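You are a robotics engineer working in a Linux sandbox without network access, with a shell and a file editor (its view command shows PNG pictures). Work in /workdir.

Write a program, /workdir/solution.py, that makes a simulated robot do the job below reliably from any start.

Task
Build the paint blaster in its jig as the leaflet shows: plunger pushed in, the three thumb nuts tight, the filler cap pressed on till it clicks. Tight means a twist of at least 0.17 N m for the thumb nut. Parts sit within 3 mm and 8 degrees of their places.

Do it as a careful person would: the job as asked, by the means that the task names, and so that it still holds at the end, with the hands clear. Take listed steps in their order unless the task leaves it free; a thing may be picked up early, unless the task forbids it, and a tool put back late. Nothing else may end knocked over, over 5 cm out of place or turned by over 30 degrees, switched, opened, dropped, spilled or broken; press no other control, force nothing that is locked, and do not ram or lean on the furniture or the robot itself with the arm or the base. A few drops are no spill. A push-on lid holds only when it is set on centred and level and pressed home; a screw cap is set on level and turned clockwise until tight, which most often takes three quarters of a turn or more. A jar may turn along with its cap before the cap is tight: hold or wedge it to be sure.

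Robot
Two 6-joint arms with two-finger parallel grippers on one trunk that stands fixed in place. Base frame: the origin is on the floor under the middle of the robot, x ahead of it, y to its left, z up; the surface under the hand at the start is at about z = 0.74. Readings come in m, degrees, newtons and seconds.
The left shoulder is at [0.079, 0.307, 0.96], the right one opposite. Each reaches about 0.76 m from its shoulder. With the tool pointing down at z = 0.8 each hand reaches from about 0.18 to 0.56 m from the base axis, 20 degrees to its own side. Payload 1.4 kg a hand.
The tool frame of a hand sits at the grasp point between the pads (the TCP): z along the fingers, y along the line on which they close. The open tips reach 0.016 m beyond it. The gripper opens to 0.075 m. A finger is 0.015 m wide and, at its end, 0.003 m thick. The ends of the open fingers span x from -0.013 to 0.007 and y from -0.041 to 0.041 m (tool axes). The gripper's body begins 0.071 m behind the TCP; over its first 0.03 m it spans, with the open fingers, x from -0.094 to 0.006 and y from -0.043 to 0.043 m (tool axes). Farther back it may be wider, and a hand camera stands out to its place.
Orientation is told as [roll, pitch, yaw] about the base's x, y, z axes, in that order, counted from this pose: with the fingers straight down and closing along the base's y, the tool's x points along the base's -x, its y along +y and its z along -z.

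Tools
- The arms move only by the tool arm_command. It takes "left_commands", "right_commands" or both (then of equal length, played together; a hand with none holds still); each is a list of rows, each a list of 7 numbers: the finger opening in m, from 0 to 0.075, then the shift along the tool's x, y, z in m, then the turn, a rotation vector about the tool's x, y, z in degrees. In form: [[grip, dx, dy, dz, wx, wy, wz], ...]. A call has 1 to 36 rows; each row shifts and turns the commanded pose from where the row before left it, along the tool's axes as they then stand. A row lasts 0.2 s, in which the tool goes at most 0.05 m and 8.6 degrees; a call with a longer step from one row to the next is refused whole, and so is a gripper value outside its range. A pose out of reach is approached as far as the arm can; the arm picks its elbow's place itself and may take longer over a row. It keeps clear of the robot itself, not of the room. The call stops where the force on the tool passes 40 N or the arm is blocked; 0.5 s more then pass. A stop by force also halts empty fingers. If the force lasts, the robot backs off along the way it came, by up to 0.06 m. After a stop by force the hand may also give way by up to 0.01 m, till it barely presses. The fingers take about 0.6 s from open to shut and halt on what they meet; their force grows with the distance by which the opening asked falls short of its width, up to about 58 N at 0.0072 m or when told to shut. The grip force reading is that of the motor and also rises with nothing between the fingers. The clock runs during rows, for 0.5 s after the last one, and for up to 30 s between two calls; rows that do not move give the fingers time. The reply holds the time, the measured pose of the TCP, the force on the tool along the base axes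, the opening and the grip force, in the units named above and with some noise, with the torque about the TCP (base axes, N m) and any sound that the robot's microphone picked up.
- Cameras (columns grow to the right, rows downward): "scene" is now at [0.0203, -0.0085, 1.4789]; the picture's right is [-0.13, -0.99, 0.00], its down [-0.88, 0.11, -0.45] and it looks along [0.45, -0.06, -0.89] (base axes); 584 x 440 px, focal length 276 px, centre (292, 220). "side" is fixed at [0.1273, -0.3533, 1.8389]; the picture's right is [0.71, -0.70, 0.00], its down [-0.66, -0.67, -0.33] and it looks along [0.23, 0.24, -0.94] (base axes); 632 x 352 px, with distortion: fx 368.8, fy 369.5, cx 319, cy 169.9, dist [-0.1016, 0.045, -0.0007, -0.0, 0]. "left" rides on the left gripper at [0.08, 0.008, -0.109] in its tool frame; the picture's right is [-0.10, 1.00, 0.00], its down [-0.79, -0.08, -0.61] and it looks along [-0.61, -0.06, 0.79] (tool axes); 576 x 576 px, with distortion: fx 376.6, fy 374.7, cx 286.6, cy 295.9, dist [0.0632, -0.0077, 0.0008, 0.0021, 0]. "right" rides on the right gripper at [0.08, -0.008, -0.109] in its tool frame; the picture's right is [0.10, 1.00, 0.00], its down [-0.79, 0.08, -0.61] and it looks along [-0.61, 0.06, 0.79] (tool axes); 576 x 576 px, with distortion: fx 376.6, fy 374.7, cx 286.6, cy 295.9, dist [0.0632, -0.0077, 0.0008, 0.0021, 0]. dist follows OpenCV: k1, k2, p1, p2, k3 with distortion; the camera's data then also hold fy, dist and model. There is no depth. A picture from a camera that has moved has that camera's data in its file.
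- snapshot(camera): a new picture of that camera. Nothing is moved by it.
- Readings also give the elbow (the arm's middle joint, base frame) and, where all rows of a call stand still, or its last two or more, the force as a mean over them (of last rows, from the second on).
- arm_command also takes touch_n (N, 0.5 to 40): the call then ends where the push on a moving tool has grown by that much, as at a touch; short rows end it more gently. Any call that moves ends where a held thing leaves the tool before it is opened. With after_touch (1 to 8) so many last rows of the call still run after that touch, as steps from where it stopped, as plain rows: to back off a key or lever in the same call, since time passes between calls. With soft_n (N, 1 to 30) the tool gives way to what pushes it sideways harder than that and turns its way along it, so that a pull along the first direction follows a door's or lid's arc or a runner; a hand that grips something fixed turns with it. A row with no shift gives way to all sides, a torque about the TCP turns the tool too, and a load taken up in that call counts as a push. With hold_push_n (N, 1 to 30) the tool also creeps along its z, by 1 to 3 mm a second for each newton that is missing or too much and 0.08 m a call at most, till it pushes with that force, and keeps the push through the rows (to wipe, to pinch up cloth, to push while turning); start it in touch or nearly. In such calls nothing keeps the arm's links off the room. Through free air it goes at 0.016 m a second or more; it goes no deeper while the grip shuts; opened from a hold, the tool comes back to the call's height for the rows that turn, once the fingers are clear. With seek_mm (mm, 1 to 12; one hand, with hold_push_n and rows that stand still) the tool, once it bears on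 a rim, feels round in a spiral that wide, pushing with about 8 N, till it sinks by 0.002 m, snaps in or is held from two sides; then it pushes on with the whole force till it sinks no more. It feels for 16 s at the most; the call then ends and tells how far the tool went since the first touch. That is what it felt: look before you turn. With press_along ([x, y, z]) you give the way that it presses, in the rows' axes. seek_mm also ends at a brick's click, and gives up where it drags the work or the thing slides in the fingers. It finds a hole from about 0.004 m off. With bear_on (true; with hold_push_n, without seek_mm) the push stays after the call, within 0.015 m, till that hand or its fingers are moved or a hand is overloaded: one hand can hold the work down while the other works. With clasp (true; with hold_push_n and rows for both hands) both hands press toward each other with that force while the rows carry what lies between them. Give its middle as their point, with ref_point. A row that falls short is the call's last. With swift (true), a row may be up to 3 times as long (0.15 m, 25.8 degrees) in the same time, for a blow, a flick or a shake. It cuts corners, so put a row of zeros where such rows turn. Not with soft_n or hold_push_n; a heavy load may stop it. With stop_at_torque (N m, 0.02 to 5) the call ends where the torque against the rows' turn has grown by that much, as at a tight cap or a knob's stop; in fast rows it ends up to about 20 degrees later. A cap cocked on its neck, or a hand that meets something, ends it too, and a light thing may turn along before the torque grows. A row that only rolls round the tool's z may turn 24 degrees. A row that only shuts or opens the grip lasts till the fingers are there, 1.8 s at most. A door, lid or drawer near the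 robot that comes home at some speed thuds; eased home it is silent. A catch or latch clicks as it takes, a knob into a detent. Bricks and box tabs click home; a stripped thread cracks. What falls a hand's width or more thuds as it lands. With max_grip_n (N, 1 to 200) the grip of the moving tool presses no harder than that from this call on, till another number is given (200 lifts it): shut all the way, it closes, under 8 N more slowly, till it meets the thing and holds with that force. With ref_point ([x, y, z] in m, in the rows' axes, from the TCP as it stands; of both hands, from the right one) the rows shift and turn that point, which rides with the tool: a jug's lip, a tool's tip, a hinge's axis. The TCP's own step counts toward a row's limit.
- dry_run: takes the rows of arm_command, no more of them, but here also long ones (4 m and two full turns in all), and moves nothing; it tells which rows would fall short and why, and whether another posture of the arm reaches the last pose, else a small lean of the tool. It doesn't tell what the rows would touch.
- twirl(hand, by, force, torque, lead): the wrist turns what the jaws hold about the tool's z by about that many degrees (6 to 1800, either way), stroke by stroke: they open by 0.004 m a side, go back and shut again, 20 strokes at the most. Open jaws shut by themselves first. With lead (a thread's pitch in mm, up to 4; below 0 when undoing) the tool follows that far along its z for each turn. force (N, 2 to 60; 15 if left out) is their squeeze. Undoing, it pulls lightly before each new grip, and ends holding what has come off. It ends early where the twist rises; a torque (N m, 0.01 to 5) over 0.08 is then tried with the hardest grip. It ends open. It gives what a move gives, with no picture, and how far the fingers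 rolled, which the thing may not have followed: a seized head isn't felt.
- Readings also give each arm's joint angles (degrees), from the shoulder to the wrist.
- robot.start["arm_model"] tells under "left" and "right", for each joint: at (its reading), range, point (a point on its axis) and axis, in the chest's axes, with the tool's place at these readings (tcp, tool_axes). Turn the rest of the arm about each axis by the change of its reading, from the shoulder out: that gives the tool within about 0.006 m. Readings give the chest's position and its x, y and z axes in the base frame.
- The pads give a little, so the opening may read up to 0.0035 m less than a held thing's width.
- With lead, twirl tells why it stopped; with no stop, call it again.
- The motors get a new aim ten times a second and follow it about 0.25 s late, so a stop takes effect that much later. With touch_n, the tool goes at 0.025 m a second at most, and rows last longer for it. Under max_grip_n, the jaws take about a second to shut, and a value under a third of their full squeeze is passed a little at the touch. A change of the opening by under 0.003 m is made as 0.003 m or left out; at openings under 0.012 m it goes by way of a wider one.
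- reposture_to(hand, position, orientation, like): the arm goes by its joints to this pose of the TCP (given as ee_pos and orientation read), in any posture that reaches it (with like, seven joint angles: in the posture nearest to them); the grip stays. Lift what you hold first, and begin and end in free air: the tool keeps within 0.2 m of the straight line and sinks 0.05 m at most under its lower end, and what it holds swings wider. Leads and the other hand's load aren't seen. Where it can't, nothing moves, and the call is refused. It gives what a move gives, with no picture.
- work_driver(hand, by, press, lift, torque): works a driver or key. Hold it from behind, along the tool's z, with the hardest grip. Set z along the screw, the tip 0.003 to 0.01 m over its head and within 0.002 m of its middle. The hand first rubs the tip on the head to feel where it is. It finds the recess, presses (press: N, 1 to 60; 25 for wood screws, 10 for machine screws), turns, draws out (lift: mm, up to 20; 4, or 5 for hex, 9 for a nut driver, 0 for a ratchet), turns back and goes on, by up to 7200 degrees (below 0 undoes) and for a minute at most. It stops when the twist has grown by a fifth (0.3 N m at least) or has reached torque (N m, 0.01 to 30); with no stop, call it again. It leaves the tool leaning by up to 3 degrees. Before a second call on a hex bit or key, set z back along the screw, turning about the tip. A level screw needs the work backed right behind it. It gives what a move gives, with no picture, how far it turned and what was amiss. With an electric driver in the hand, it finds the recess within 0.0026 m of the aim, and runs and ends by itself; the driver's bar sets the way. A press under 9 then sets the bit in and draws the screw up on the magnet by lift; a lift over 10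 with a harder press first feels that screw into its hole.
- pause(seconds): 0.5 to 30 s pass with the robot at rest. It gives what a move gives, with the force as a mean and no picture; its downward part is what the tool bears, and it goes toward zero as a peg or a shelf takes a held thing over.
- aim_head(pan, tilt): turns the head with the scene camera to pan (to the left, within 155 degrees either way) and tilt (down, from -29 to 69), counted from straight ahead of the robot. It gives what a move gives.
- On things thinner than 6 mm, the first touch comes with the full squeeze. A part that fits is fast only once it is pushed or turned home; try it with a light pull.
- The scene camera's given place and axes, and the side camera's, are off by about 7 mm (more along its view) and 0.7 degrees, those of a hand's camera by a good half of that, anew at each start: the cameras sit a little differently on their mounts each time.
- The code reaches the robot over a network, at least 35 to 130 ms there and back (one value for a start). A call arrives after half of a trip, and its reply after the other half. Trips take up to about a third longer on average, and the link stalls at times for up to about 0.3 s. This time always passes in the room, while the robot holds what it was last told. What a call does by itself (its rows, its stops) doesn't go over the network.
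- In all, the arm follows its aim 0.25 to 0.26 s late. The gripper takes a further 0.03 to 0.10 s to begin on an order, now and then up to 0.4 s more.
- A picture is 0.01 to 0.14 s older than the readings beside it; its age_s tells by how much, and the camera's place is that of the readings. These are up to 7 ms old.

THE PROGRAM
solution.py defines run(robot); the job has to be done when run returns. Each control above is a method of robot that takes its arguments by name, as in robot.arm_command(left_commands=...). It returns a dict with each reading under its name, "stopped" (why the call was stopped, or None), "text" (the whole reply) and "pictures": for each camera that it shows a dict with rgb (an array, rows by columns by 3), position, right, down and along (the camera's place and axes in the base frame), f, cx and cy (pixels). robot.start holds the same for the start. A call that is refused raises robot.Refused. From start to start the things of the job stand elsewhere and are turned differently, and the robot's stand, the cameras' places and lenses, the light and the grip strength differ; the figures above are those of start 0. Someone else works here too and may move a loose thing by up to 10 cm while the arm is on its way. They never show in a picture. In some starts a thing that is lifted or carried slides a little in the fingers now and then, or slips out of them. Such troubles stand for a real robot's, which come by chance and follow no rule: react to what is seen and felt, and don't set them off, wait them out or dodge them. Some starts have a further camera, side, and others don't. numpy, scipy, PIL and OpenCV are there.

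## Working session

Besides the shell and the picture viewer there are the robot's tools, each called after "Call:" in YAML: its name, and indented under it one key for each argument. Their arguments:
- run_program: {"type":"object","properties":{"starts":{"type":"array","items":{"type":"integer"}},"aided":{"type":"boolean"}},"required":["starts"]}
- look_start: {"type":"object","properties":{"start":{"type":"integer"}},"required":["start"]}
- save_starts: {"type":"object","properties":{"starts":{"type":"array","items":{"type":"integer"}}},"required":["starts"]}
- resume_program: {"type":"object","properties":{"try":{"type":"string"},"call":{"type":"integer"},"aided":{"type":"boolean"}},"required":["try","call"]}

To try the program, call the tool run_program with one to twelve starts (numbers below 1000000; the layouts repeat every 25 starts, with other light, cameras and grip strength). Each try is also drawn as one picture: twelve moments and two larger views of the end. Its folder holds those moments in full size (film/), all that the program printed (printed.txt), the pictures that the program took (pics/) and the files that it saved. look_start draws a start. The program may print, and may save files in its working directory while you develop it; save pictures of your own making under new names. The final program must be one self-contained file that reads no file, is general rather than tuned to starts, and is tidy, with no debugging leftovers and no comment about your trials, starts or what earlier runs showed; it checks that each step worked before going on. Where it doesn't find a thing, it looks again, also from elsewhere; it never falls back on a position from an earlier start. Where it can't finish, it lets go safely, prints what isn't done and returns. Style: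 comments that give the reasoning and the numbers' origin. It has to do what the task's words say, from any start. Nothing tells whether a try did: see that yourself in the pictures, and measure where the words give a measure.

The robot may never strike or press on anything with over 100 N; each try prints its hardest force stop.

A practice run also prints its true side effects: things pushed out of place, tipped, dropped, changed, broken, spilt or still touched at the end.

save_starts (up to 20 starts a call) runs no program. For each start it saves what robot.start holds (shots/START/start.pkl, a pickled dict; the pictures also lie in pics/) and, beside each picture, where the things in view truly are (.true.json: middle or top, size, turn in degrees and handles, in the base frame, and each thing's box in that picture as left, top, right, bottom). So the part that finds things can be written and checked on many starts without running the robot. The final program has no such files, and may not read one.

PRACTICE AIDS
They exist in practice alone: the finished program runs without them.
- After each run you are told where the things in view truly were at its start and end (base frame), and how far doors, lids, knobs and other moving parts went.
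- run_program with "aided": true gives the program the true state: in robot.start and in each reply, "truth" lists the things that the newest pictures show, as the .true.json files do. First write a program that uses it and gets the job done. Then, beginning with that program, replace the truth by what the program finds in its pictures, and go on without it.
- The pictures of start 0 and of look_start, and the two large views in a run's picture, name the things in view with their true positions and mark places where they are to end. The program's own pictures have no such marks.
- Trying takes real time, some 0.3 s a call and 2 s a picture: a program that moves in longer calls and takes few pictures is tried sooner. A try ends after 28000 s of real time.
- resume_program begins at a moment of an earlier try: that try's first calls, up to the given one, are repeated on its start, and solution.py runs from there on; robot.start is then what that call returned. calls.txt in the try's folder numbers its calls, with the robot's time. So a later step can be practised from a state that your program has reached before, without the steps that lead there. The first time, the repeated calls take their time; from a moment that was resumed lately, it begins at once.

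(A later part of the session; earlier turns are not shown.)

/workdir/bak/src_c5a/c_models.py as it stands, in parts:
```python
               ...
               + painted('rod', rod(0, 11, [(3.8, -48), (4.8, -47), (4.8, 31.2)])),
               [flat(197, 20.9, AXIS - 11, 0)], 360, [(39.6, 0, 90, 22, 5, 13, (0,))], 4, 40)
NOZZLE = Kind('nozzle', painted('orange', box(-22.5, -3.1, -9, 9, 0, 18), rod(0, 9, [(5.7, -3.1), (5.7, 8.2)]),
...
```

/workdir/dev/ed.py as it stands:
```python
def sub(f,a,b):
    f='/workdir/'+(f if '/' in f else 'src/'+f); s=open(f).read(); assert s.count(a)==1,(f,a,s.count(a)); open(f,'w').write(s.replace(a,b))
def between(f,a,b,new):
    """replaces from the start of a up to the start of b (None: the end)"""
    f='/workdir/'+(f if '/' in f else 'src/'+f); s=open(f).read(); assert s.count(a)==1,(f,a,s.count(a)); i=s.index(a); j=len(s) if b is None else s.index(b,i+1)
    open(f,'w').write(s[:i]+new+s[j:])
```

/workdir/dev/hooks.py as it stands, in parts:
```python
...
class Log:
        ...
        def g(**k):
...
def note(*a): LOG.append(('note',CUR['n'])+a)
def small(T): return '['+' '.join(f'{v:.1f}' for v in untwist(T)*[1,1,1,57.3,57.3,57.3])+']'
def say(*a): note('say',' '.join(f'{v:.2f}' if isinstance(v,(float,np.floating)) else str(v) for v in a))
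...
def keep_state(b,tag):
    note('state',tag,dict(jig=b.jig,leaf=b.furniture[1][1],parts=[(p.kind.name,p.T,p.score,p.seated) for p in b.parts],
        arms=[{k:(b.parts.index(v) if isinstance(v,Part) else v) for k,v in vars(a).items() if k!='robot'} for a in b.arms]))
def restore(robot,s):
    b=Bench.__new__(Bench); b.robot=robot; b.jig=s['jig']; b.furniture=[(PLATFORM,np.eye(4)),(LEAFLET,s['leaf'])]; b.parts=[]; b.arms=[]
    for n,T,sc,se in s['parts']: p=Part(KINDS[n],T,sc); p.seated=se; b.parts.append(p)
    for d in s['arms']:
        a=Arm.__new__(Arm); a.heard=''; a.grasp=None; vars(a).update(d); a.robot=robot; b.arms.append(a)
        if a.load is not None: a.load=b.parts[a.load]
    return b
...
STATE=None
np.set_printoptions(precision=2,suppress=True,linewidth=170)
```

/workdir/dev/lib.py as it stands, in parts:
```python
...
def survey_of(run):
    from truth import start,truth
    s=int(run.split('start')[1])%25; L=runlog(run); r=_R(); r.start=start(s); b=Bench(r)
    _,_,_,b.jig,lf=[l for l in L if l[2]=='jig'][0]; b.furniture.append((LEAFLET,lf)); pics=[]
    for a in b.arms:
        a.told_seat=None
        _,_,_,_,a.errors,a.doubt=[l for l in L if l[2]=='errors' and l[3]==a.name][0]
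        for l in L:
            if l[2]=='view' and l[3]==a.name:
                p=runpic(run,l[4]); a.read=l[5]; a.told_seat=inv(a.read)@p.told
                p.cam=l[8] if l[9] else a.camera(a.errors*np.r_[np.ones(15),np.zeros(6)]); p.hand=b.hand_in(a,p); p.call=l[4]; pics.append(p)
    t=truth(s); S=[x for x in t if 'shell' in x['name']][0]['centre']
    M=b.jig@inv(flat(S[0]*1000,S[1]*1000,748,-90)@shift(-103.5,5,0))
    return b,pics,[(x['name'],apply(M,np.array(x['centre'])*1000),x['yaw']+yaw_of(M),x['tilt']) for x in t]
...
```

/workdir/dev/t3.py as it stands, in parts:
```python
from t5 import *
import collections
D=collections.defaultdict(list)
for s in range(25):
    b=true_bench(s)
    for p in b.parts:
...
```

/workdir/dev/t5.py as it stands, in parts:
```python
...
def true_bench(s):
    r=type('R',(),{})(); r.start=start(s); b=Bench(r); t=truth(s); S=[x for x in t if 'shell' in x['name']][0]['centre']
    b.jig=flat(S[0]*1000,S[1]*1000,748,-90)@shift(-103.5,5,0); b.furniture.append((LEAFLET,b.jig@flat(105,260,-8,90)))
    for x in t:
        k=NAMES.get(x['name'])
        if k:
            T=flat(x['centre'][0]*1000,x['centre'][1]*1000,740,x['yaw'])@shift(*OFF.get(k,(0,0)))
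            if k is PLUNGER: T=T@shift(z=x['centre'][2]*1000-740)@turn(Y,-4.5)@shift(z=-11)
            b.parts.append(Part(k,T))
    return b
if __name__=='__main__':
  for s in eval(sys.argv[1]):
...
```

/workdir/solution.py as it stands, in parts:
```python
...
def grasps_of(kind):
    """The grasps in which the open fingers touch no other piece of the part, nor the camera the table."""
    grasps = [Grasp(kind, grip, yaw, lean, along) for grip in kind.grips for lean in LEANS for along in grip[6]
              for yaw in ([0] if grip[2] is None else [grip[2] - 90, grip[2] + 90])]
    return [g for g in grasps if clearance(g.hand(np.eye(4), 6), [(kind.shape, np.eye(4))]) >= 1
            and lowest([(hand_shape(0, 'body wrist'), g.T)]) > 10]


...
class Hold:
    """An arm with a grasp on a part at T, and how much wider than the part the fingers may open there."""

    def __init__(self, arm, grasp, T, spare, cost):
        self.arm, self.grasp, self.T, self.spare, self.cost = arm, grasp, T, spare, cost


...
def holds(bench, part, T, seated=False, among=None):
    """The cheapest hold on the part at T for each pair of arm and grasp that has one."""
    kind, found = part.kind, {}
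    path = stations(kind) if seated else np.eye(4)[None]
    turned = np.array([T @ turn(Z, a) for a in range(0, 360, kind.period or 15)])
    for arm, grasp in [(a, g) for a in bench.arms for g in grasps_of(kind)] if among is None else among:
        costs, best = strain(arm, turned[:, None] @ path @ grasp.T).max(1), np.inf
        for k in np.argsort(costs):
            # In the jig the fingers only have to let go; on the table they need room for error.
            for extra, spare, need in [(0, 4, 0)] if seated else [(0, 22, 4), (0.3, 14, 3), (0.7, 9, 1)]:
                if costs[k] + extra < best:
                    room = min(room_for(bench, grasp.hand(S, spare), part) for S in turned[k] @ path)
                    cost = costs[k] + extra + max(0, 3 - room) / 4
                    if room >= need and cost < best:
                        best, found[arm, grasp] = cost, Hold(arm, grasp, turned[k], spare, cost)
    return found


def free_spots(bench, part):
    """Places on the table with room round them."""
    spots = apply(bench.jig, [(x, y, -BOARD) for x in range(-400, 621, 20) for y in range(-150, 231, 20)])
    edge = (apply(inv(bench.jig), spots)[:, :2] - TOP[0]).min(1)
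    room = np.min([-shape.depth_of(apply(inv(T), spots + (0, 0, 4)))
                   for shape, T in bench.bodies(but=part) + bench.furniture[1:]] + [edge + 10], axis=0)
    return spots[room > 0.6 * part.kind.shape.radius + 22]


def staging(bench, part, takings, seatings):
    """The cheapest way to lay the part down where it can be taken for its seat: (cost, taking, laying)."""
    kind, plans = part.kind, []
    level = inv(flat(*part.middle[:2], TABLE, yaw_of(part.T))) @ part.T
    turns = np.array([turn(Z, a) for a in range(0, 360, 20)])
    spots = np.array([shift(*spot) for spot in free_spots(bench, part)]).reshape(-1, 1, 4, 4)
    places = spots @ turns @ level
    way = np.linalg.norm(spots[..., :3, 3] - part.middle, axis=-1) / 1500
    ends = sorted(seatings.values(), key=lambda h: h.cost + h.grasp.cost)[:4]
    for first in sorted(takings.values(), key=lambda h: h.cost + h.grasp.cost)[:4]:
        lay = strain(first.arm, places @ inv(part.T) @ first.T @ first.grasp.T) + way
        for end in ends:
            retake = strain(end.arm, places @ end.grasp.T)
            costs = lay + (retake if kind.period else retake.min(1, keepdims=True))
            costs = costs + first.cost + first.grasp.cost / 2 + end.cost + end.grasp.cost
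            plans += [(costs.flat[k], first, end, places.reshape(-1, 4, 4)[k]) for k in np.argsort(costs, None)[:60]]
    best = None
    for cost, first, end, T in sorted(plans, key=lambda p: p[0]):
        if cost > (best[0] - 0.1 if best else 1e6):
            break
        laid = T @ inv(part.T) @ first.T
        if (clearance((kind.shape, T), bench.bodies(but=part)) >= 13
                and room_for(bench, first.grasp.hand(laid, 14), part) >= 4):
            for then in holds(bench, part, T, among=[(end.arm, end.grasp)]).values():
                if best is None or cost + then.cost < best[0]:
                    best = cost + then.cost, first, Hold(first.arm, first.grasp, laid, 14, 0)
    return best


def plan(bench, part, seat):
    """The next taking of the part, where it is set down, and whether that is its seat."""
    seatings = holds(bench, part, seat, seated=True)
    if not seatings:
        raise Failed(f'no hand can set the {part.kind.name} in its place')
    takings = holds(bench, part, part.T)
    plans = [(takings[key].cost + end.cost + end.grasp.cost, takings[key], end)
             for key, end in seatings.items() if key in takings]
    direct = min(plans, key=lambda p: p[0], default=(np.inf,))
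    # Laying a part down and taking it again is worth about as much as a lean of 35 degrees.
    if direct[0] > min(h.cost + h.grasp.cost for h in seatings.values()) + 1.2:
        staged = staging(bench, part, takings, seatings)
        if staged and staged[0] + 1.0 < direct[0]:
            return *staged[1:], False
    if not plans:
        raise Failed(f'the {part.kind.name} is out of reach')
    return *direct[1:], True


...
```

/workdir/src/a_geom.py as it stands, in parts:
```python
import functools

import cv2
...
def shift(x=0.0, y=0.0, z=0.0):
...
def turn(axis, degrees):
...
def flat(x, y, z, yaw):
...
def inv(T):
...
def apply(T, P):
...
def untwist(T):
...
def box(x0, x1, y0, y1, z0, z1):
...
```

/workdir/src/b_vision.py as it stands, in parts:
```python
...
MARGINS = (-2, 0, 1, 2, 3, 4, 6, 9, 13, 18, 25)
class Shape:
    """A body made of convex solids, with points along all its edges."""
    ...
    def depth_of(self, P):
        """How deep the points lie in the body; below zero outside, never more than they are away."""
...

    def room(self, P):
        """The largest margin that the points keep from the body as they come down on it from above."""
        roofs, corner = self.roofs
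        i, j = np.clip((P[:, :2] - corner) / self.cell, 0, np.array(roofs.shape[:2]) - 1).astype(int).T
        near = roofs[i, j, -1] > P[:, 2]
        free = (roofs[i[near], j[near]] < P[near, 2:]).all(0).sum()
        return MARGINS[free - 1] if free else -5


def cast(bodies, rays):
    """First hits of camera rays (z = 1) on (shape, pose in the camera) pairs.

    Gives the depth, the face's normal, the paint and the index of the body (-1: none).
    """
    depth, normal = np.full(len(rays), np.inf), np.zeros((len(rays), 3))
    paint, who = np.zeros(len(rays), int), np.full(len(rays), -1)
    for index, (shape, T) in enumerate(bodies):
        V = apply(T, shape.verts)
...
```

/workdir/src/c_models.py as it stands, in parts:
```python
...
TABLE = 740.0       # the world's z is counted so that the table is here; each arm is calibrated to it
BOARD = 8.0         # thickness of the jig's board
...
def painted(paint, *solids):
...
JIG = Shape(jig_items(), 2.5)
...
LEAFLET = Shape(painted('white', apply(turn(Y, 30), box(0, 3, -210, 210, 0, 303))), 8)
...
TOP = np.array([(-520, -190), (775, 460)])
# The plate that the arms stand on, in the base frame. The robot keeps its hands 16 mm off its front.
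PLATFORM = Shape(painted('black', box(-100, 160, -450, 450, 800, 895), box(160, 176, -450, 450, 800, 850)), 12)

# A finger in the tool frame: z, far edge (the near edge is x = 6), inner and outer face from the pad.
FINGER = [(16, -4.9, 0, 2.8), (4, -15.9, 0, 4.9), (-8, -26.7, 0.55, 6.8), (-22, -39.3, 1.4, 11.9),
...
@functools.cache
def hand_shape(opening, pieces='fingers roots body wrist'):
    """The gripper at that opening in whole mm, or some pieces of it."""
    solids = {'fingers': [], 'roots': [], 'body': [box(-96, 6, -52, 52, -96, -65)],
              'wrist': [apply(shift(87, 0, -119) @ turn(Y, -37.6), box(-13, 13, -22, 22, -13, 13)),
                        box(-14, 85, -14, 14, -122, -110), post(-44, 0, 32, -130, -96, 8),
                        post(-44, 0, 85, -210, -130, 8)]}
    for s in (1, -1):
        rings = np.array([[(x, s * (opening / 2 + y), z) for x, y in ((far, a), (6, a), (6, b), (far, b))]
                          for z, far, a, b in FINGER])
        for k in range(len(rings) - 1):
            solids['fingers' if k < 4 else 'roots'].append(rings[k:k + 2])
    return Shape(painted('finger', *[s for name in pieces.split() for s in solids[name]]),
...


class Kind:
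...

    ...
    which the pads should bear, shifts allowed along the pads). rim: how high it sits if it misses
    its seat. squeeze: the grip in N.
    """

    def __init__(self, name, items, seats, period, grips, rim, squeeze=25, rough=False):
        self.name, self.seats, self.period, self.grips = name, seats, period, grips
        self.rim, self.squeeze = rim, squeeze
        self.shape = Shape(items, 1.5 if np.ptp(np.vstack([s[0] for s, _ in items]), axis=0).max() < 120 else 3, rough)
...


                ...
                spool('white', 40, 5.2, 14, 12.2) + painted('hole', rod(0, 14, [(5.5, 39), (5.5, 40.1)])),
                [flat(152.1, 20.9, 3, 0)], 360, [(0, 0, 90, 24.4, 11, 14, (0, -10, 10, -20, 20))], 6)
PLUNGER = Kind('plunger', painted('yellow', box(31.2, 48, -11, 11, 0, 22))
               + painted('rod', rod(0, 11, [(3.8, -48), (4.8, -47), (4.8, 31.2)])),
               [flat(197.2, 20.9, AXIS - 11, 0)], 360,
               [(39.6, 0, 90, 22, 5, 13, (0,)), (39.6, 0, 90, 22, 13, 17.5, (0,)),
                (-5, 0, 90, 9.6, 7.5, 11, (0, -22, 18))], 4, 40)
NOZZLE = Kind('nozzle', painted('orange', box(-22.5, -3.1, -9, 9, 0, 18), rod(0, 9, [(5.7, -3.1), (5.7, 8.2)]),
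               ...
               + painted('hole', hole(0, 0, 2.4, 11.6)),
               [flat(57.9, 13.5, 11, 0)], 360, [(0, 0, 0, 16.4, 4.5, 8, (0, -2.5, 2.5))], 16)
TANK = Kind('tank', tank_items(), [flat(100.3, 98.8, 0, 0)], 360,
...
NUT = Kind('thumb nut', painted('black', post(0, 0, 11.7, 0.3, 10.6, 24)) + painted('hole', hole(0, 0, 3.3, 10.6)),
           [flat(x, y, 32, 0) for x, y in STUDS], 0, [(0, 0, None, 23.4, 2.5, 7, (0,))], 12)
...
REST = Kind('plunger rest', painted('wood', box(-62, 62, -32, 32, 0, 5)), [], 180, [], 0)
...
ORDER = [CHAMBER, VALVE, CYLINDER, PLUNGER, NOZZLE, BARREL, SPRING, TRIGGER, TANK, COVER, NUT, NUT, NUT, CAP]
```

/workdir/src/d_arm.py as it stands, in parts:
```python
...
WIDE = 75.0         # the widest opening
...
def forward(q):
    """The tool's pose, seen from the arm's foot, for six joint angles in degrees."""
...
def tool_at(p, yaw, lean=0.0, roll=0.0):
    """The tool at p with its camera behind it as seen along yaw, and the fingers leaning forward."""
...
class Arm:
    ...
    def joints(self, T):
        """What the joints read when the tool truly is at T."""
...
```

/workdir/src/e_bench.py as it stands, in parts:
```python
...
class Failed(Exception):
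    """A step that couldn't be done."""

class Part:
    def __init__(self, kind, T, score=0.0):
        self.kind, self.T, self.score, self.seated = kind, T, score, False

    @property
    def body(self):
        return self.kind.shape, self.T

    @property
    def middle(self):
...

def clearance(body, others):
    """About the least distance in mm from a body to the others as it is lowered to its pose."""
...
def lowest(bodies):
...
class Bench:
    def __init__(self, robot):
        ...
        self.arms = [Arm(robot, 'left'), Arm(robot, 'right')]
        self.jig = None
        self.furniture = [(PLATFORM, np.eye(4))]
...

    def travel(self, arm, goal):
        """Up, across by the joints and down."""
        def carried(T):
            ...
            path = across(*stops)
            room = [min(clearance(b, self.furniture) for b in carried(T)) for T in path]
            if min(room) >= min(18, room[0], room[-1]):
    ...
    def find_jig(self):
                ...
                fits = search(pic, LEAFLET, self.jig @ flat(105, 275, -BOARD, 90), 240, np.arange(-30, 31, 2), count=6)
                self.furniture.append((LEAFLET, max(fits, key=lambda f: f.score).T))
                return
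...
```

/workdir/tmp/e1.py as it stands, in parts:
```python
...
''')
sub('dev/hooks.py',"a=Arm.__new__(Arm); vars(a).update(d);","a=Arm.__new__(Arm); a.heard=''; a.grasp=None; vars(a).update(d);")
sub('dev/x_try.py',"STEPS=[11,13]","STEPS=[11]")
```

```bash
cd /workdir; python dev/p.py 020 455 600 | cut -c1-170 | tail -32; python dev/p.py 019 0 400 'RESULT|push|pressed|slide|shove|ring' | cut -c1-120
```

```text
457 nut 23 [-0.4 -0.6 1.0 -0.1 -0.1 0.1] [ 0.3 -0.7  1.1] [0.01 0.03 0.01]
458    end [-0.4 0.5 1.2 -0.2 0.1 -49.5] [ 0.1 -1.   1.7] [ 0.04 -0.01  0.05]
463 held 0.13 [-1.5 -0.6 0.0 -0.0 -0.0 0.3] 0.45 [-9.8 0.5 0.0 0.0 0.0 -0.6] 24.10 True
463 pressed [9.6 3.9 0.2 -0.2 0.1 24.3]
467 RESULT thumb nut 0.38 [5.8 1.8 0.3 1.4 -4.2 -0.6]
467 PLAN filler cap left 28 True
469 take filler cap 22 0.72 [-0.7 -0.9 0.3 -0.0 -0.2 0.6]
471 take filler cap 0 0.71 [0.7 0.5 0.4 0.1 -0.3 2.1]
472 F [-0.3 -1.1  2. ]
472 touched 1.01
473 at [0.2 0.6 -0.4 -0.1 0.1 0.2]
474 width 22.70 22.60
476 held 0.50 [-0.6 0.1 0.0 0.0 0.0 0.1] 0.50 [-0.6 0.1 0.0 0.0 0.0 0.1] 22.70 True
478 held 0.58 [0.0 0.0 0.0 0.0 0.0 0.2] 0.58 [0.0 0.0 0.0 0.0 0.0 0.2] 22.70 True
480 held 0.48 [0.2 -0.0 0.0 -0.0 0.0 -0.0] 0.48 [0.2 -0.0 0.0 -0.0 0.0 -0.0] 22.70 True
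480 off [1.3 0.0 -0.7 -0.2 -0.2 -0.2]
482 held 0.55 [0.0 -0.0 0.0 0.0 0.0 -0.1] 0.55 [0.0 -0.0 0.0 -0.0 0.0 -0.1] 22.70 True
482 off [0.4 0.7 -2.1 -0.1 0.0 0.1]
483 down [0.9 0.1 7.4 -0.0 -0.1 -0.2] [-0.8  1.1 -1.8]
484 down [0.2 -0.1 3.0 -0.2 0.0 -0.0] [-0.9  0.   0.3]
485 press 5 [-1.3 -1.3 0.7 -0.4 0.7 0.1] [ 0.4 -0.3  3.4]
486 press 10 [-3.2 -1.5 -0.9 -0.5 0.9 0.0] [-0.9  0.   8.4]
487 press 15 [-4.0 -3.1 -2.2 -0.9 1.1 0.3] [-0.4 -0.7 12.1]
488 press 20 [-4.2 -3.9 -4.6 -0.9 1.3 0.1] [-0.4  0.1 16. ]
489 press 25 [-3.9 -6.4 -6.9 -1.4 1.5 -0.1] [-1.   0.  22.1]
490 press 30 [-6.0 -6.7 -10.7 -1.8 1.9 0.2] [ 1.1 -1.7 26. ]
491 held 0.07 [0.2 0.1 -0.0 0.0 -0.0 -0.1] 0.23 [-4.2 0.3 0.0 0.0 0.0 -0.2] 22.70 False
491 pressed [-5.7 -6.3 -10.5 -1.6 1.9 0.2]
495 RESULT filler cap 0.60 [-1.2 -0.2 0.1 -0.1 -0.4 1.2]
39 push [-0.4 -1.5 -3.9 -0.3 -0.1 -0.1] [-0.7  0.1  4.6]
40 pressed [0.1 -0.7 -3.3 -0.2 0.0 -1.5]
44 RESULT air chamber 0.27 [0.8 1.2 0.1 -0.0 0.5 0.2]
63 ring 2 [0.4 -2.0 11.3 0.0 -0.3 0.2] [-0.7 -1.6 -0.2]
67 ring 3.50 [0.2 -0.4 1.1 0.0 -0.1 0.2] [ 0.  -0.2  2.1]
69 ring 5 [0.1 -0.9 1.4 0.0 0.1 0.2] [-0.2  0.3  1.9]
72 ring 6.50 [0.8 -0.4 1.1 -0.1 0.1 -0.1] [-3.2 -1.9  0.7]
75 ring 8 [-0.9 -1.8 0.9 -0.1 -0.1 0.0] [-4.4 -3.6  0.6]
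77 push [-0.4 -1.1 0.8 -0.1 -0.3 -0.0] [4.8 3.3 5.2]
78 pressed [0.2 0.1 0.7 -0.1 -1.1 0.5]
82 RESULT valve block 0.45 [0.1 0.0 0.1 -0.3 0.7 0.4]
103 push [0.6 -0.2 0.7 -0.2 -0.2 -0.1] [4.  3.2 4.9]
104 pressed [0.5 0.4 1.2 -0.0 -0.9 -0.3]
108 RESULT pump cylinder 0.37 [1.2 -0.6 0.2 -1.0 -2.4 0.2]
131 ring 2 [-1.7 2.0 0.4 0.4 0.4 0.3] [ 0.7 -0.4  0.7]
132 slide [36.9 0.6 1.1 0.3 -0.2 0.3] [-5.2  4.6  1.2]
133 slide [28.0 1.6 1.3 0.4 -0.3 0.2] [ 3.5 -3.9  0.3]
134 slide [19.2 0.7 2.2 0.4 -0.2 -0.1] [ 0.1 -0.5 -1.5]
135 slide [11.7 0.3 1.5 0.2 -0.5 -0.1] [-2.1  2.5  0.2]
136 slide [3.9 0.5 1.7 0.1 -0.4 -0.0] [-2.3  0.6  0.9]
137 slide [-0.3 2.8 2.2 0.4 -1.5 -0.1] [ 0.8 -0.8  1.9]
138 slide [-0.4 2.8 3.0 0.5 -1.8 -0.2] [-0.3 -0.8  1. ]
140 shove 4 [-2.1 -1.7 -0.5 -0.4 -0.0 0.7] [ 3.3 -6.5 -0.4]
141 shove 8 [-4.9 -3.0 -1.3 -0.9 0.5 0.7] [-1.3 -5.9  0.1]
142 shove 12 [-6.5 -3.5 -1.8 -0.8 0.5 0.8] [ -0.3 -10.8   0.2]
143 pressed [-0.9 -2.3 -0.6 -0.5 -0.3 -0.0]
147 RESULT plunger 0.60 [-3.5 -0.9 -0.0 -1.3 1.9 -1.1]
169 push [0.3 0.1 -1.8 0.2 0.2 0.1] [-3.9 -3.3  4.8]
170 pressed [-0.8 0.6 -1.2 0.5 0.3 0.1]
174 RESULT nozzle 0.66 [-0.2 -0.6 -0.2 -0.6 1.9 -0.6]
176 PLAN spring left 10 True
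179 take spring 22 0.46 [0.9 0.0 -0.1 -0.0 0.0 -6.9]
181 take spring 0 0.63 [0.7 -0.4 -0.1 0.0 -0.0 5.7]
194 push [0.1 1.5 -4.0 0.2 -0.4 -0.1] [-4.5  3.2  5. ]
195 pressed [0.3 -3.3 -2.7 -0.1 -0.3 -0.1]
199 RESULT spring 0.43 [3.2 -1.9 0.0 -0.0 0.3 1.0]
223 ring 2 [0.0 -0.2 2.7 -0.2 0.3 0.3] [3.1 4.1 2.6]
225 ring 3.50 [-0.4 -1.7 2.5 -0.2 0.0 0.3] [1.9 4.2 1.8]
227 ring 5 [-0.2 -0.7 2.1 -0.1 0.1 0.3] [0.  0.3 1.9]
230 ring 6.50 [1.2 -0.6 2.3 -0.2 -0.2 0.3] [1.4 1.2 2.2]
233 ring 8 [1.5 -0.3 1.8 -0.2 -0.1 0.2] [-4.8 -5.8  0.6]
235 push [1.5 -1.4 1.3 -0.4 -0.2 0.1] [ 0.6 -2.   3.8]
236 pressed [0.1 -0.7 1.1 0.1 -0.2 0.8]
240 RESULT trigger 0.65 [-0.2 0.3 0.2 1.0 0.6 1.0]
279 push [0.4 -0.1 -3.4 -0.1 -0.2 0.0] [ 1.7 -1.6  4.9]
280 pressed [-0.1 -0.1 -3.2 -0.2 0.3 -0.0]
284 RESULT tank 0.40 [-2.3 -0.6 -0.8 -1.6 4.0 1.8]
308 ring 2 [-0.5 0.2 0.6 0.2 0.1 0.0] [-1.4 -0.4  0.3]
309 push [-1.1 0.0 0.6 0.2 0.4 -0.0] [ 2.7 -0.1  2.9]
310 pressed [-0.1 0.6 1.3 0.4 0.0 0.0]
314 RESULT cover 0.60 [-0.1 0.6 0.8 0.1 -0.2 0.0]
```

```bash
cd /workdir; cp -r src bak/src_c6a; cat > src/g_plan.py <<'EOF'
# ---------------------------------------------------------------------------------------------
# Planning grasps. Pointing down, a hand reaches only 490 mm from its foot, and parts lie up to
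# 700 away; so the fingers may lean about the line on which they close, which leaves the pads flat.
# ---------------------------------------------------------------------------------------------
LEANS = (0, 10, 20, 28, 35, 41, 46, -12, -24)      # beyond 46 degrees the camera meets the table
STROKE = 48.0       # the plunger is laid into the muzzle's notch with its tip 5 mm short of the cylinder
SWING = 60.0        # the hand swings this many degrees to either side as it turns a nut


class Grasp:
    """A way to hold a part: T is the tool's pose in the part's frame, pivot the middle between the pads."""

    def __init__(self, kind, grip, yaw, lean, along):
        x, y, _, self.width, tips, bear, _ = grip
        T = tool_at((0, 0, 0), 0, lean)
        pad = apply(T, [(u, 0, z) for z in np.arange(16, -9, -1.0)
                        for u in np.arange(6, np.interp(-z, (-16, 8), (-4.9, -26.7)), -1.0)])
        bearing = pad[pad[:, 2] - pad[:, 2].min() < 2 * (bear - tips)]
        self.pivot = flat(x, y, tips, yaw) @ shift(along)
        self.T = self.pivot @ shift(-bearing[:, 0].mean(), 0, -pad[:, 2].min()) @ T
        self.cost = (lean / 32) ** 2 + abs(along) / 40 + 0.5 * kind.grips.index(grip) + 0.2 * (lean < 0)
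        self.lean = lean  # dev

    def opening(self, spare):
        return min(self.width + spare, WIDE)


@functools.cache
def grasps_of(kind):
    """The grasps in which the open fingers touch no other piece of the part, nor the camera the table."""
    grasps = [Grasp(kind, grip, yaw, lean, along) for grip in kind.grips for lean in LEANS for along in grip[6]
              for yaw in (range(0, kind.period or 1, 20) if grip[2] is None else (grip[2] - 90, grip[2] + 90))]
    return [g for g in grasps if clearance((hand_shape(round(g.opening(6))), g.T), [(kind.shape, np.eye(4))]) >= 1
            and lowest([(hand_shape(0, 'body wrist'), g.T)]) > 10]


def alike(kind, T):
    """The poses in which a part fills the same space as at T."""
    return np.array([T @ turn(Z, a) for a in range(0, 360, kind.period or 15)])


def strain(arm, T):
    """A cost for working at each of the poses and 50 mm above it; infinite out of reach."""
    slack = np.minimum(arm.slack(T), arm.slack(shift(z=50) @ T))
    return np.where(slack < 0, np.inf, 1.5 * np.maximum(0.0, 1 - slack / 14) ** 2)


class Hold:
    """An arm with a grasp on a part at T, and how much wider than the part the fingers may open there."""

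    def __init__(self, arm, grasp, T, spare, cost=0.0):
        self.arm, self.grasp, self.T, self.spare, self.cost = arm, grasp, T, spare, cost


def stations(kind):
    """The poses that a part passes in the jig, seen from its seat."""
    if kind is PLUNGER:
        return np.array([shift(STROKE), np.eye(4)])
    if kind is NUT:
        return np.array([turn(Z, a) for a in np.linspace(SWING, -SWING, 5)])
    return np.eye(4)[None]


def holds(bench, part, T, seated=False, among=None):
    """The cheapest hold on the part at T for each pair of arm and grasp that has one."""
    kind, found = part.kind, {}
    path, turned = stations(kind) if seated else np.eye(4)[None], alike(kind, T)
    # In the jig the fingers only have to let go; on the table they need room for error.
    openings = [(0, 14 if kind is NUT else 4, 0)] if seated else [(0, 22, 4), (0.3, 14, 3), (0.7, 9, 1)]
    for arm, grasp in among or [(a, g) for a in bench.arms for g in grasps_of(kind)]:
        costs, best = strain(arm, turned[:, None] @ path @ grasp.T).max(1) + bench.misses[arm, grasp], np.inf
        for k in np.argsort(costs):
            for extra, spare, need in openings:
                if costs[k] + extra < best:
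                    room = min(bench.room(arm, S, grasp.opening(spare), part) for S in turned[k] @ path @ grasp.T)
                    cost = costs[k] + extra + max(0, 3 - room) / 4
                    if room >= need and cost < best:
                        best, found[arm, grasp] = cost, Hold(arm, grasp, turned[k], spare, cost)
    return found


def free_spots(bench, part):
    """Places on the table with room round them."""
    spots = apply(bench.jig, [(x, y, -BOARD) for x in range(-400, 621, 20) for y in range(-130, 231, 20)])
    room = np.min([-shape.depth_of(apply(inv(T), spots + (0, 0, 4)))
                   for shape, T in bench.bodies(but=part) + [bench.leaflet]], axis=0)
    return spots[room > 0.4 * part.kind.shape.radius + 26]


def staging(bench, part, takings, seatings):
    """The cheapest way to lay the part down where it can be taken for its seat: (cost, taking, laying)."""
    def cheapest(holds, count):
        return sorted(holds.values(), key=lambda h: h.cost + h.grasp.cost)[:count]

    kind, plans = part.kind, []
    spots = np.array([shift(*spot) for spot in free_spots(bench, part)]).reshape(-1, 1, 4, 4)
    places = spots @ np.array([turn(Z, a) for a in range(0, 360, 20)]) @ shift(*-kind.shape.middle[:2]) @ kind.lies
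    # Short ways are best, and the hand is cramped within 300 mm of the robot's middle.
    way = np.linalg.norm(spots[..., :3, 3] - part.middle, axis=-1) / 1500 + np.maximum(300 - spots[..., 0, 3], 0) / 100
    retakes = [(end, strain(end.arm, places @ end.grasp.T)) for end in cheapest(seatings, 4)]
    for first in cheapest(takings, 4):
        lay = strain(first.arm, places @ inv(part.T) @ first.T @ first.grasp.T) + way
        for end, retake in retakes:
            costs = lay + (retake if kind.period else retake.min(1, keepdims=True))
            costs = costs + first.cost + first.grasp.cost / 2 + end.cost + end.grasp.cost
            plans += [(costs.flat[k], first, end, places.reshape(-1, 4, 4)[k]) for k in np.argsort(costs, None)[:400]]
    best = np.inf, None, None
    for cost, first, end, T in sorted(plans, key=lambda p: p[0]):
        if cost >= best[0] - 0.1:
            break
        laid = T @ inv(part.T) @ first.T
        if (bench.space(part, T) >= 13
                and bench.room(first.arm, laid @ first.grasp.T, first.grasp.opening(14), part) >= 4):
            for then in holds(bench, part, T, among=[(end.arm, end.grasp)]).values():
                if cost + then.cost < best[0]:
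                    best = cost + then.cost, first, Hold(first.arm, first.grasp, laid, 14)
    return best


def plan(bench, part, seatings):
    """(cost, taking, setting down): straight to the part's seat, or first to a handier place on the table."""
    takings = holds(bench, part, part.T)
    best = min([(takings[key].cost + end.cost + end.grasp.cost, takings[key], end)
                for key, end in seatings.items() if key in takings], key=lambda p: p[0], default=(np.inf, None, None))
    # Laying a part down and taking it again is as much trouble as a lean of 40 degrees.
    if best[0] > min(h.cost + h.grasp.cost for h in seatings.values()) + 1.6:
        cost, first, end = staging(bench, part, takings, seatings)
        if cost + 1.5 < best[0]:
            return cost + 1.5, first, end
    return best


# ---------------------------------------------------------------------------------------------
# A part that no hand can take is first slid over the table: pinched askew, or pulled with the
# tips of the shut fingers, which reach about 50 mm farther than any grasp.
# ---------------------------------------------------------------------------------------------
def handiness(bench, part, T):
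    """About how many degrees the joints have to spare in the handiest grasp; steep ones count most."""
    grasps = grasps_of(part.kind)
    tools, costs = alike(part.kind, T)[:, None] @ np.array([g.T for g in grasps]), np.array([g.cost for g in grasps])
    cramped = max(300 - apply(T, part.kind.shape.middle)[0], 0) / 4
    return max((np.minimum(arm.slack(tools), 15) - 6 * costs).max() for arm in bench.arms) - cramped


def feasible(bench, part, tools, openings, costs):
    """The cheapest few (arm, tool pose, opening) with which a hand comes down clear of everything."""
    costs = np.array([costs + strain(arm, tools) for arm in bench.arms])
    found = []
    for a, k in zip(*np.unravel_index(np.argsort(costs, None)[:3000], costs.shape)):
        if costs[a, k] == np.inf or len(found) == 12:
            break
        hand = hand_shape(round(openings[k])), tools[k]
        if (clearance(hand, [part.body]) >= 2 and lowest([hand]) > TABLE + 1
                and bench.room(bench.arms[a], tools[k], openings[k], part) >= 3):
            found.append((bench.arms[a], tools[k], openings[k]))
    return found


def pinches(bench, part):
    """Grasps turned about the vertical, and tilted about the pads' width with the lower finger kept up."""
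    found = []
    for grasp in grasps_of(part.kind):
        for skew in (0, 20, -20, 40, -40) if part.kind.period else (0,):
            opening = min((grasp.width + 12 * abs(np.sin(np.radians(skew)))) / np.cos(np.radians(skew)) + 14, WIDE)
            for tilt in (0, 12, -12):
                G = grasp.pivot @ turn(Z, skew) @ turn(X, tilt) @ inv(grasp.pivot) @ grasp.T
                G = shift(z=max(2 - lowest([(hand_shape(round(opening), 'fingers'), G)]), 0)) @ G
                found += [(T @ G, opening, grasp.cost + abs(skew) / 30 + abs(tilt) / 12) for T in alike(part.kind, part.T)]
    return feasible(bench, part, *map(np.array, zip(*found)))


def hooks(bench, part, way):
    """The shut fingers just behind an edge that lets them push the part that way."""
    def roof(P):
        return np.maximum(shape.roof_at(apply(inv(part.T), P))[:, 1] + part.T[2, 3], TABLE)

    shape = part.kind.shape
    steps = np.arange(-shape.radius - 5, shape.radius + 5, 4)
    grid = part.middle + [(x, y, 0) for x in steps for y in steps]
    grid[:, 2] = np.maximum(roof(grid) + 2.5, roof(grid + 6 * way) - 7)
    grid = grid[roof(grid + 6 * way) > grid[:, 2] + 4]
    # A push far from the middle mostly turns the part.
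    aside = np.abs((grid - part.middle) @ np.cross(Z, way)) / 8
    tools, costs = [], []
    for yaw, lean, roll in itertools.product(range(-180, 180, 30), (0, 20, 35, 46), (0, 20, -20, 35, -35, 45, -45, 54, -54)):
        T = tool_at((0, 0, 0), yaw, lean, roll)
        V = apply(T, hand_shape(0).verts)
        tip = V[V[:, 2] < V[:, 2].min() + 0.5].mean(0)
        if lowest([(hand_shape(0, 'body wrist'), T)]) > tip[2] + 6:
            for behind in (4, 9, 15):
                tools += [shift(*p) @ T for p in grid - behind * way - tip]
                costs += list(aside + behind / 10 + (np.degrees(np.arccos(-T[2, 2])) / 35) ** 2)
    return feasible(bench, part, np.array(tools), np.zeros(len(tools)), np.array(costs)) if tools else []


def plan_nudge(bench, part):
    """(arm, tool pose, opening, the motions that the part goes through) for the most helpful nudge."""
    def motions(heading, far, angle):
        way = apply(turn(Z, heading), X)
        return [shift(*part.middle + share * far * way) @ turn(Z, share * angle) @ shift(*-part.middle)
                for share in np.linspace(0, 1, 6)[1:]]

    def gain(move):
        return handiness(bench, part, motions(*move)[-1] @ part.T) - move[1] / 50 - abs(move[2]) / 40 - now

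    pinched, need, now = pinches(bench, part), min(9, bench.space(part, part.T)), handiness(bench, part, part.T)
    hooked = functools.cache(lambda heading: hooks(bench, part, apply(turn(Z, heading), X)))
    moves = [(heading, far, angle) for heading in range(0, 360, 30) for far in (0, 30, 60, 100) if far or not heading
             for angle in ((0, 25, -25, 50, -50) if pinched and part.kind.period else (0,)) if far or angle]
    for move in sorted(moves, key=gain, reverse=True):
        path = motions(*move)
        if all(bench.space(part, M @ part.T) >= need for M in path):
            for arm, T, opening in pinched or hooked(move[0]):
                if all(strain(arm, M @ T) < np.inf and bench.room(arm, M @ T, opening, part) >= 3 for M in path):
                    say('nudge', part.kind.name, move, gain(move), opening)  # dev
                    return arm, T, opening, path
    raise Failed(f'the {part.kind.name} is out of reach')
EOF
cd dev; python - <<'EOF'
from ed import *
sub('a_geom.py',"import functools\n","import collections\nimport functools\nimport itertools\n")
between('b_vision.py',"    def room(self, P):","def cast(",'''    def roof_at(self, P):
        roofs, corner = self.roofs
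        i, j = np.clip((P[:, :2] - corner) / self.cell, 0, np.array(roofs.shape[:2]) - 1).astype(int).T
        return roofs[i, j]

    def room(self, P):
        """The largest margin that the points keep from the body as they come down on it from above."""
        P = P[P[:, 2] < self.verts[:, 2].max() + MARGINS[-1]]
        free = (self.roof_at(P) < P[:, 2:]).all(0).sum()
        return MARGINS[free - 1] if free else -5


''')
between('c_models.py',"# The plate that the arms stand on","# A finger in the tool frame",'''# The plate that the arms stand on, in the base frame. Going by its own readings, the robot also keeps
# its hands 16 mm off the plate's lower edge.
PLATE = Shape(painted('black', box(-100, 160, -450, 450, 800, 895)), 12), np.eye(4)
KEEP_OUT = Shape(painted('black', box(-100, 176, -450, 450, 800, 850)), 12), np.eye(4)

''')
sub('c_models.py',"""    its seat. squeeze: the grip in N.
""","""    its seat. squeeze: the grip in N. lies: its pose on a level top.
""")
sub('c_models.py',"squeeze=25, rough=False):","squeeze=25, rough=False, lies=np.eye(4)):")
sub('c_models.py',"self.rim, self.squeeze = rim, squeeze","self.rim, self.squeeze, self.lies = rim, squeeze, lies")
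sub('c_models.py',"(-5, 0, 90, 9.6, 7.5, 11, (0, -22, 18))], 4, 40)","(-5, 0, 90, 9.6, 7.5, 11, (0, -18, -33, 18))], 4, 40,\n               lies=shift(z=8.5) @ turn(Y, -4.5) @ shift(z=-11))")
sub('c_models.py',"flat(197.2, 20.9","flat(197, 20.9")
sub('c_models.py',"(0, -10, 10, -20, 20))], 6)","(0, -10, 10, -22, 22))], 6)")
sub('c_models.py',"[(0, 0, 0, 16.4, 4.5, 8, (0, -2.5, 2.5))], 16)","\n               [(0, 0, 0, 16.4, 4.5, 8, (0, -2.5, 2.5)), (3.5, -9.5, 97, 64, 3.5, 7.5, (0,))], 16)")
sub('c_models.py',"360, \n","360,\n")
between('e_bench.py',"class Part:","    @property\n    def body",'''class Part:
    def __init__(self, kind, T, score=0.0):
        self.kind, self.T, self.score, self.seated = kind, T, score, False
        # Whether its height and tilt have to be seen, too.
        self.aslant = kind is PLUNGER

''')
between('e_bench.py',"        self.jig = None","    def travel(",'''        self.jig = self.leaflet = None
        self.parts = []
        # What has come to nothing: an extra cost for such grasps, and the places that fooled the eye.
        self.misses, self.decoys = collections.Counter(), []

    def bodies(self, but=None):
        """All that is known to lie on the table."""
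        return [(JIG, self.jig)] + [p.body for p in self.parts if p is not but]

    @property
    def furniture(self):
        return [PLATE, self.leaflet] if self.leaflet else [PLATE]

    def room(self, arm, T, opening, but=None):
        """The room round the hand at T. The leaflet and the robot's plate are known 9 mm less well than the parts."""
        hand = hand_shape(round(opening))
        read = shift(*arm.foot) @ forward(arm.joints(T))
        return min(clearance((hand, T), self.bodies(but)), clearance((hand, T), self.furniture) - 9,
                   clearance((hand, read), [KEEP_OUT]) - 2)

    def space(self, part, T):
        """The room round a part that lies on the table at T."""
        corners = apply(inv(self.jig) @ T, part.kind.shape.verts)[:, :2]
        return min(clearance((part.kind.shape, T), self.bodies(but=part) + [self.leaflet]),
                   (corners - TOP[0]).min(), (TOP[1] - corners).min())

''')
sub('e_bench.py',"room = [min(clearance(b, self.furniture) for b in carried(T)) for T in path]","room = [min(clearance(b, self.furniture + [KEEP_OUT]) for b in carried(T)) for T in path]")
sub('e_bench.py',"self.furniture.append((LEAFLET, max(fits, key=lambda f: f.score).T))","self.leaflet = LEAFLET, max(fits, key=lambda f: f.score).T")
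sub('dev/t5.py',"b.furniture.append((LEAFLET,b.jig@flat(105,260,-8,90)))","b.leaflet=LEAFLET,b.jig@flat(105,260,-8,90)")
between('dev/t5.py',"if __name__",None,'''def shuffle(b,seed):
    rng=np.random.default_rng(seed)
    for p in b.parts:
        if p.kind is REST or p.T[2,3]>741: continue
        for _ in range(20):
            T=shift(*p.middle+np.r_[rng.uniform(-15,15,2),0])@turn(Z,rng.uniform(0,360))@shift(*-p.middle)@p.T
            if b.space(p,T)>=18: p.T=T; break
if __name__=='__main__':
  for s in eval(sys.argv[1]):
    b=true_bench(s%25); out=[]; t0=time.time()
    if s>=25: shuffle(b,s)
    for i,k in enumerate(ORDER):
        seat=b.jig@k.seats[ORDER[:i].count(k)]
        ps=[p for p in b.parts if p.kind is k and not p.seated]
        if not ps: p=Part(k,seat); b.parts.append(p); p.seated=True; continue
        o=k.name.split()[-1][:3]+':'; p=ps[0]
        try:
            seatings=holds(b,p,seat,True)
            if not seatings: raise Failed('noseat')
            for _ in range(6):
                (c,h,e),p=min([(plan(b,q,seatings),q) for q in ps],key=lambda v:v[0][0])
                if h is None:
                    said.clear(); a,T,op,path=plan_nudge(b,p); p.T=path[-1]@p.T
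                    o+=f"{'P' if op else 'H'}{said[0][2]}{said[0][3]:.0f}>".replace(' ',''); continue
                direct=e in seatings.values(); c=h.cost+e.cost
                o+=f"{h.arm.name[0].upper()}{h.grasp.lean}"+(f"({c:.1f})" if c>1.3 else '')+('' if direct else '>')
                p.T=e.T
                if direct: break
            else: o+='LOOP'
        except Failed as e: o+='FAIL '+str(e)[:6]
        p.T=seat; p.seated=True; out.append(o)
    print(s,round(time.time()-t0),' '.join(o for o in out if len(sys.argv)<3 or any(w in o for w in ('P','H','FAIL','LOOP'))),flush=True)
''')
sub('dev/lib.py',"np.set_printoptions(","said=[]\ndef say(*a): said.append(a)\ndef note(*a): pass\ndef small(T): return untwist(T)*[1,1,1,57.3,57.3,57.3]\nnp.set_printoptions(")
sub('dev/lib.py',"b.furniture.append((LEAFLET,lf))","b.leaflet=LEAFLET,lf")
sub('dev/hooks.py',"leaf=b.furniture[1][1]","leaf=b.leaflet[1]")
sub('dev/hooks.py',"b.furniture=[(PLATFORM,np.eye(4)),(LEAFLET,s['leaf'])];","b.leaflet=LEAFLET,s['leaf']; b.misses=collections.Counter(); b.decoys=[];")
sub('dev/hooks.py',"if k!='robot'}","if k not in('robot','grasp')}")
EOF
export OMP_NUM_THREADS=1 OPENBLAS_NUM_THREADS=1; (python t5.py "range(0,13)" > ../tmp/t5a 2>&1 & python t5.py "range(13,25)" > ../tmp/t5b 2>&1; wait); cat ../tmp/t5a ../tmp/t5b
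```

```text
0 10 cha:R28 blo:R10 cyl:R20>R0 plu:L28>R10 noz:R0 bar:R0 spr:R41 tri:R41>R0 tan:L41 cov:L28 nut:L20 nut:R0 nut:R0 cap:R20
1 17 cha:R0 blo:R10 cyl:R-12 plu:P(150,30,0)-0>P(90,30,0)-1>P(120,30,0)-1>P(120,30,0)-1>P(180,30,0)-1>P(0,30,0)-1>LOOP noz:R-24>R0 bar:R0 spr:L10 tri:P(210,60,0)6>R10 tan:R46 cov:H(0,30,0)-1>H(0,30,0)-1>H(0,30,0)-1>L10(1.8) nut:R10 nut:R0 nut:R0 cap:R0
2 9 cha:R20 blo:R28 cyl:R46>R10 plu:P(180,60,0)12>P(120,30,0)-1>P(90,30,0)-1>P(120,30,0)-1>P(150,30,0)-1>P(180,30,0)-1>LOOP noz:R10 bar:R20 spr:L20 tri:R20 tan:L28>L41 cov:L28(2.8) nut:L28 nut:R10 nut:L20 cap:R28
3 6 cha:L35 blo:R28>L28 cyl:R41 plu:H(210,60,0)30>P(330,30,50)64>L46>R20 noz:L28 bar:R0>L20 spr:L10 tri:R20>L0 tan:L46 cov:L10 nut:L10 nut:L28 nut:L28 cap:L28
4 7 cha:R20 blo:R0>R20 cyl:P(0,0,-50)49>R35 plu:L0>R20 noz:R35>R10 bar:R10 spr:L35>L10 tri:P(180,100,0)19>R20>L0 tan:L28 cov:L10 nut:R0>L10 nut:R10 nut:R20 cap:R28
5 9 cha:R10 blo:R10 cyl:P(120,30,0)9>R0 plu:L35 noz:R-24>R0 bar:R0 spr:L28 tri:R-24>R10 tan:L20 cov:L0 nut:L35 nut:R0 nut:R20 cap:R20
6 8 cha:R35 blo:R20 cyl:R0 plu:L28>R10 noz:R0 bar:R0 spr:L35>L10 tri:R10 tan:L41 cov:L20 nut:L10 nut:R0 nut:R10 cap:R20
7 27 cha:R28 blo:R46 cyl:R0>R0 plu:FAIL the pl noz:R0>R0 bar:R0 spr:L10 tri:R0 tan:L28>R20 cov:L0>L20 nut:R0>L10 nut:R0 nut:R28 cap:R20
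8 8 cha:R28 blo:R20 cyl:P(180,100,50)89>R28>R0 plu:L10>R20 noz:R0 bar:R10 spr:L46 tri:R20 tan:L28>L28 cov:L10 nut:L10 nut:R10 nut:R20 cap:R28
9 10 cha:R0 blo:R10 cyl:R28>R0 plu:P(180,100,25)23>L0>R-12(1.3) noz:R0>R0 bar:R0 spr:L10 tri:R-24>R0 tan:L35 cov:L20 nut:R10 nut:R0 nut:R0 cap:R-24
10 14 cha:R28 blo:R20 cyl:R0>R0 plu:L35>R10 noz:R-12>R0 bar:R0>L0 spr:L10 tri:R0>L10 tan:L10 cov:L0 nut:L28 nut:R0 nut:L-24 cap:R28
11 8 cha:R20 blo:R20 cyl:R41 plu:P(0,30,0)-1>P(150,30,0)-1>P(0,30,0)-1>P(180,30,0)-1>P(0,30,0)-1>P(180,30,0)-1>LOOP noz:R10 bar:P(150,100,0)62>R10 spr:L28 tri:R20 tan:L41 cov:L10 nut:L20 nut:R10 nut:R20 cap:R28
12 6 cha:R46 blo:R0>L20 cyl:R35 plu:P(240,60,50)79>L35>R20 noz:L0>L28 bar:R0>L20 spr:P(180,60,-50)8>L28 tri:L41(1.6) tan:L35 cov:L10 nut:L28 nut:L35 nut:R0>L0 cap:H(240,100,0)44>R46
13 12 cha:L-12 blo:R28 cyl:R0 plu:L20 noz:R0 bar:P(330,60,50)11>R10 spr:L10 tri:R20 tan:L20 cov:L-24 nut:L10 nut:R0 nut:L28>L0 cap:L28
14 6 cha:L20 blo:R35 cyl:R20>R20 plu:P(180,100,25)58>L35>R28 noz:R20 bar:R28 spr:P(120,60,25)40>L35 tri:R46>L10 tan:L20>L41 cov:L28 nut:L20 nut:R20 nut:R35 cap:R35
15 21 cha:R10 blo:R10 cyl:R10>R0 plu:L28>R10 noz:R0>R0 bar:R0 spr:L10 tri:R20 tan:L-24 cov:L0>L0 nut:R35 nut:R-24>R0 nut:L-24(1.4) cap:R35
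16 4 cha:R20 blo:R46>R20 cyl:R10 plu:L35>R0 noz:R41>R10 bar:R46 spr:L20 tri:R20 tan:L46 cov:L35 nut:L28 nut:R10 nut:R20 cap:R28
17 5 cha:R28 blo:L0 cyl:R20 plu:L35 noz:R0>R10 bar:R41 spr:L10 tri:L35>L0 tan:L41 cov:L0 nut:L0 nut:R10 nut:R41 cap:R35
18 8 cha:R20 blo:R20 cyl:R10>R10 plu:P(90,30,0)-1>P(120,30,0)-1>P(90,30,0)-1>P(150,30,0)-1>P(120,30,0)-1>P(150,30,0)-1>LOOP noz:R10 bar:R35 spr:L41 tri:R20 tan:H(270,30,0)12>H(270,60,0)10>R46 cov:L28(1.5) nut:L28 nut:R10 nut:R20 cap:R28
19 8 cha:L28 blo:L28 cyl:R35>L10 plu:P(210,100,25)53>L35 noz:R20 bar:R0>L0 spr:L10 tri:L0 tan:L20 cov:L0 nut:L0 nut:R20 nut:L35 cap:L20
20 8 cha:R35 blo:R41 cyl:P(90,30,50)47>L28 plu:P(180,100,0)44>L28>R10 noz:R0>L20 bar:R35 spr:L10 tri:R35>L0 tan:L20 cov:L-12 nut:L35 nut:R20 nut:L35 cap:L28
21 9 cha:L0 blo:R28 cyl:R20>R10 plu:L10>R10 noz:R-12>R10 bar:R20 spr:L28>L10 tri:R41>L0 tan:L41 cov:L0 nut:L0 nut:R10 nut:R41 cap:R35
22 8 cha:R41>L0 blo:R0>L20 cyl:H(180,100,0)51>R35 plu:L46>R20 noz:P(120,30,-25)26>P(90,100,0)1>L35 bar:R10>L20 spr:L10 tri:L0>L0 tan:L41>L35 cov:L0 nut:L20 nut:L28 nut:R0>L0 cap:R46
23 9 cha:R20 blo:R28>R10 cyl:R28 plu:P(150,60,0)45>L0>R28 noz:R10>R0 bar:R0 spr:L10 tri:R10 tan:H(180,100,0)41>L35 cov:L0>L20 nut:L10 nut:R0 nut:R10 cap:R28
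24 8 cha:R10 blo:R10 cyl:R-12(1.7) plu:L46>R10 noz:R0 bar:R0 spr:L28(1.9) tri:L10 tan:R41>R20 cov:L0>L20 nut:L10 nut:R0 nut:R10 cap:R20
```

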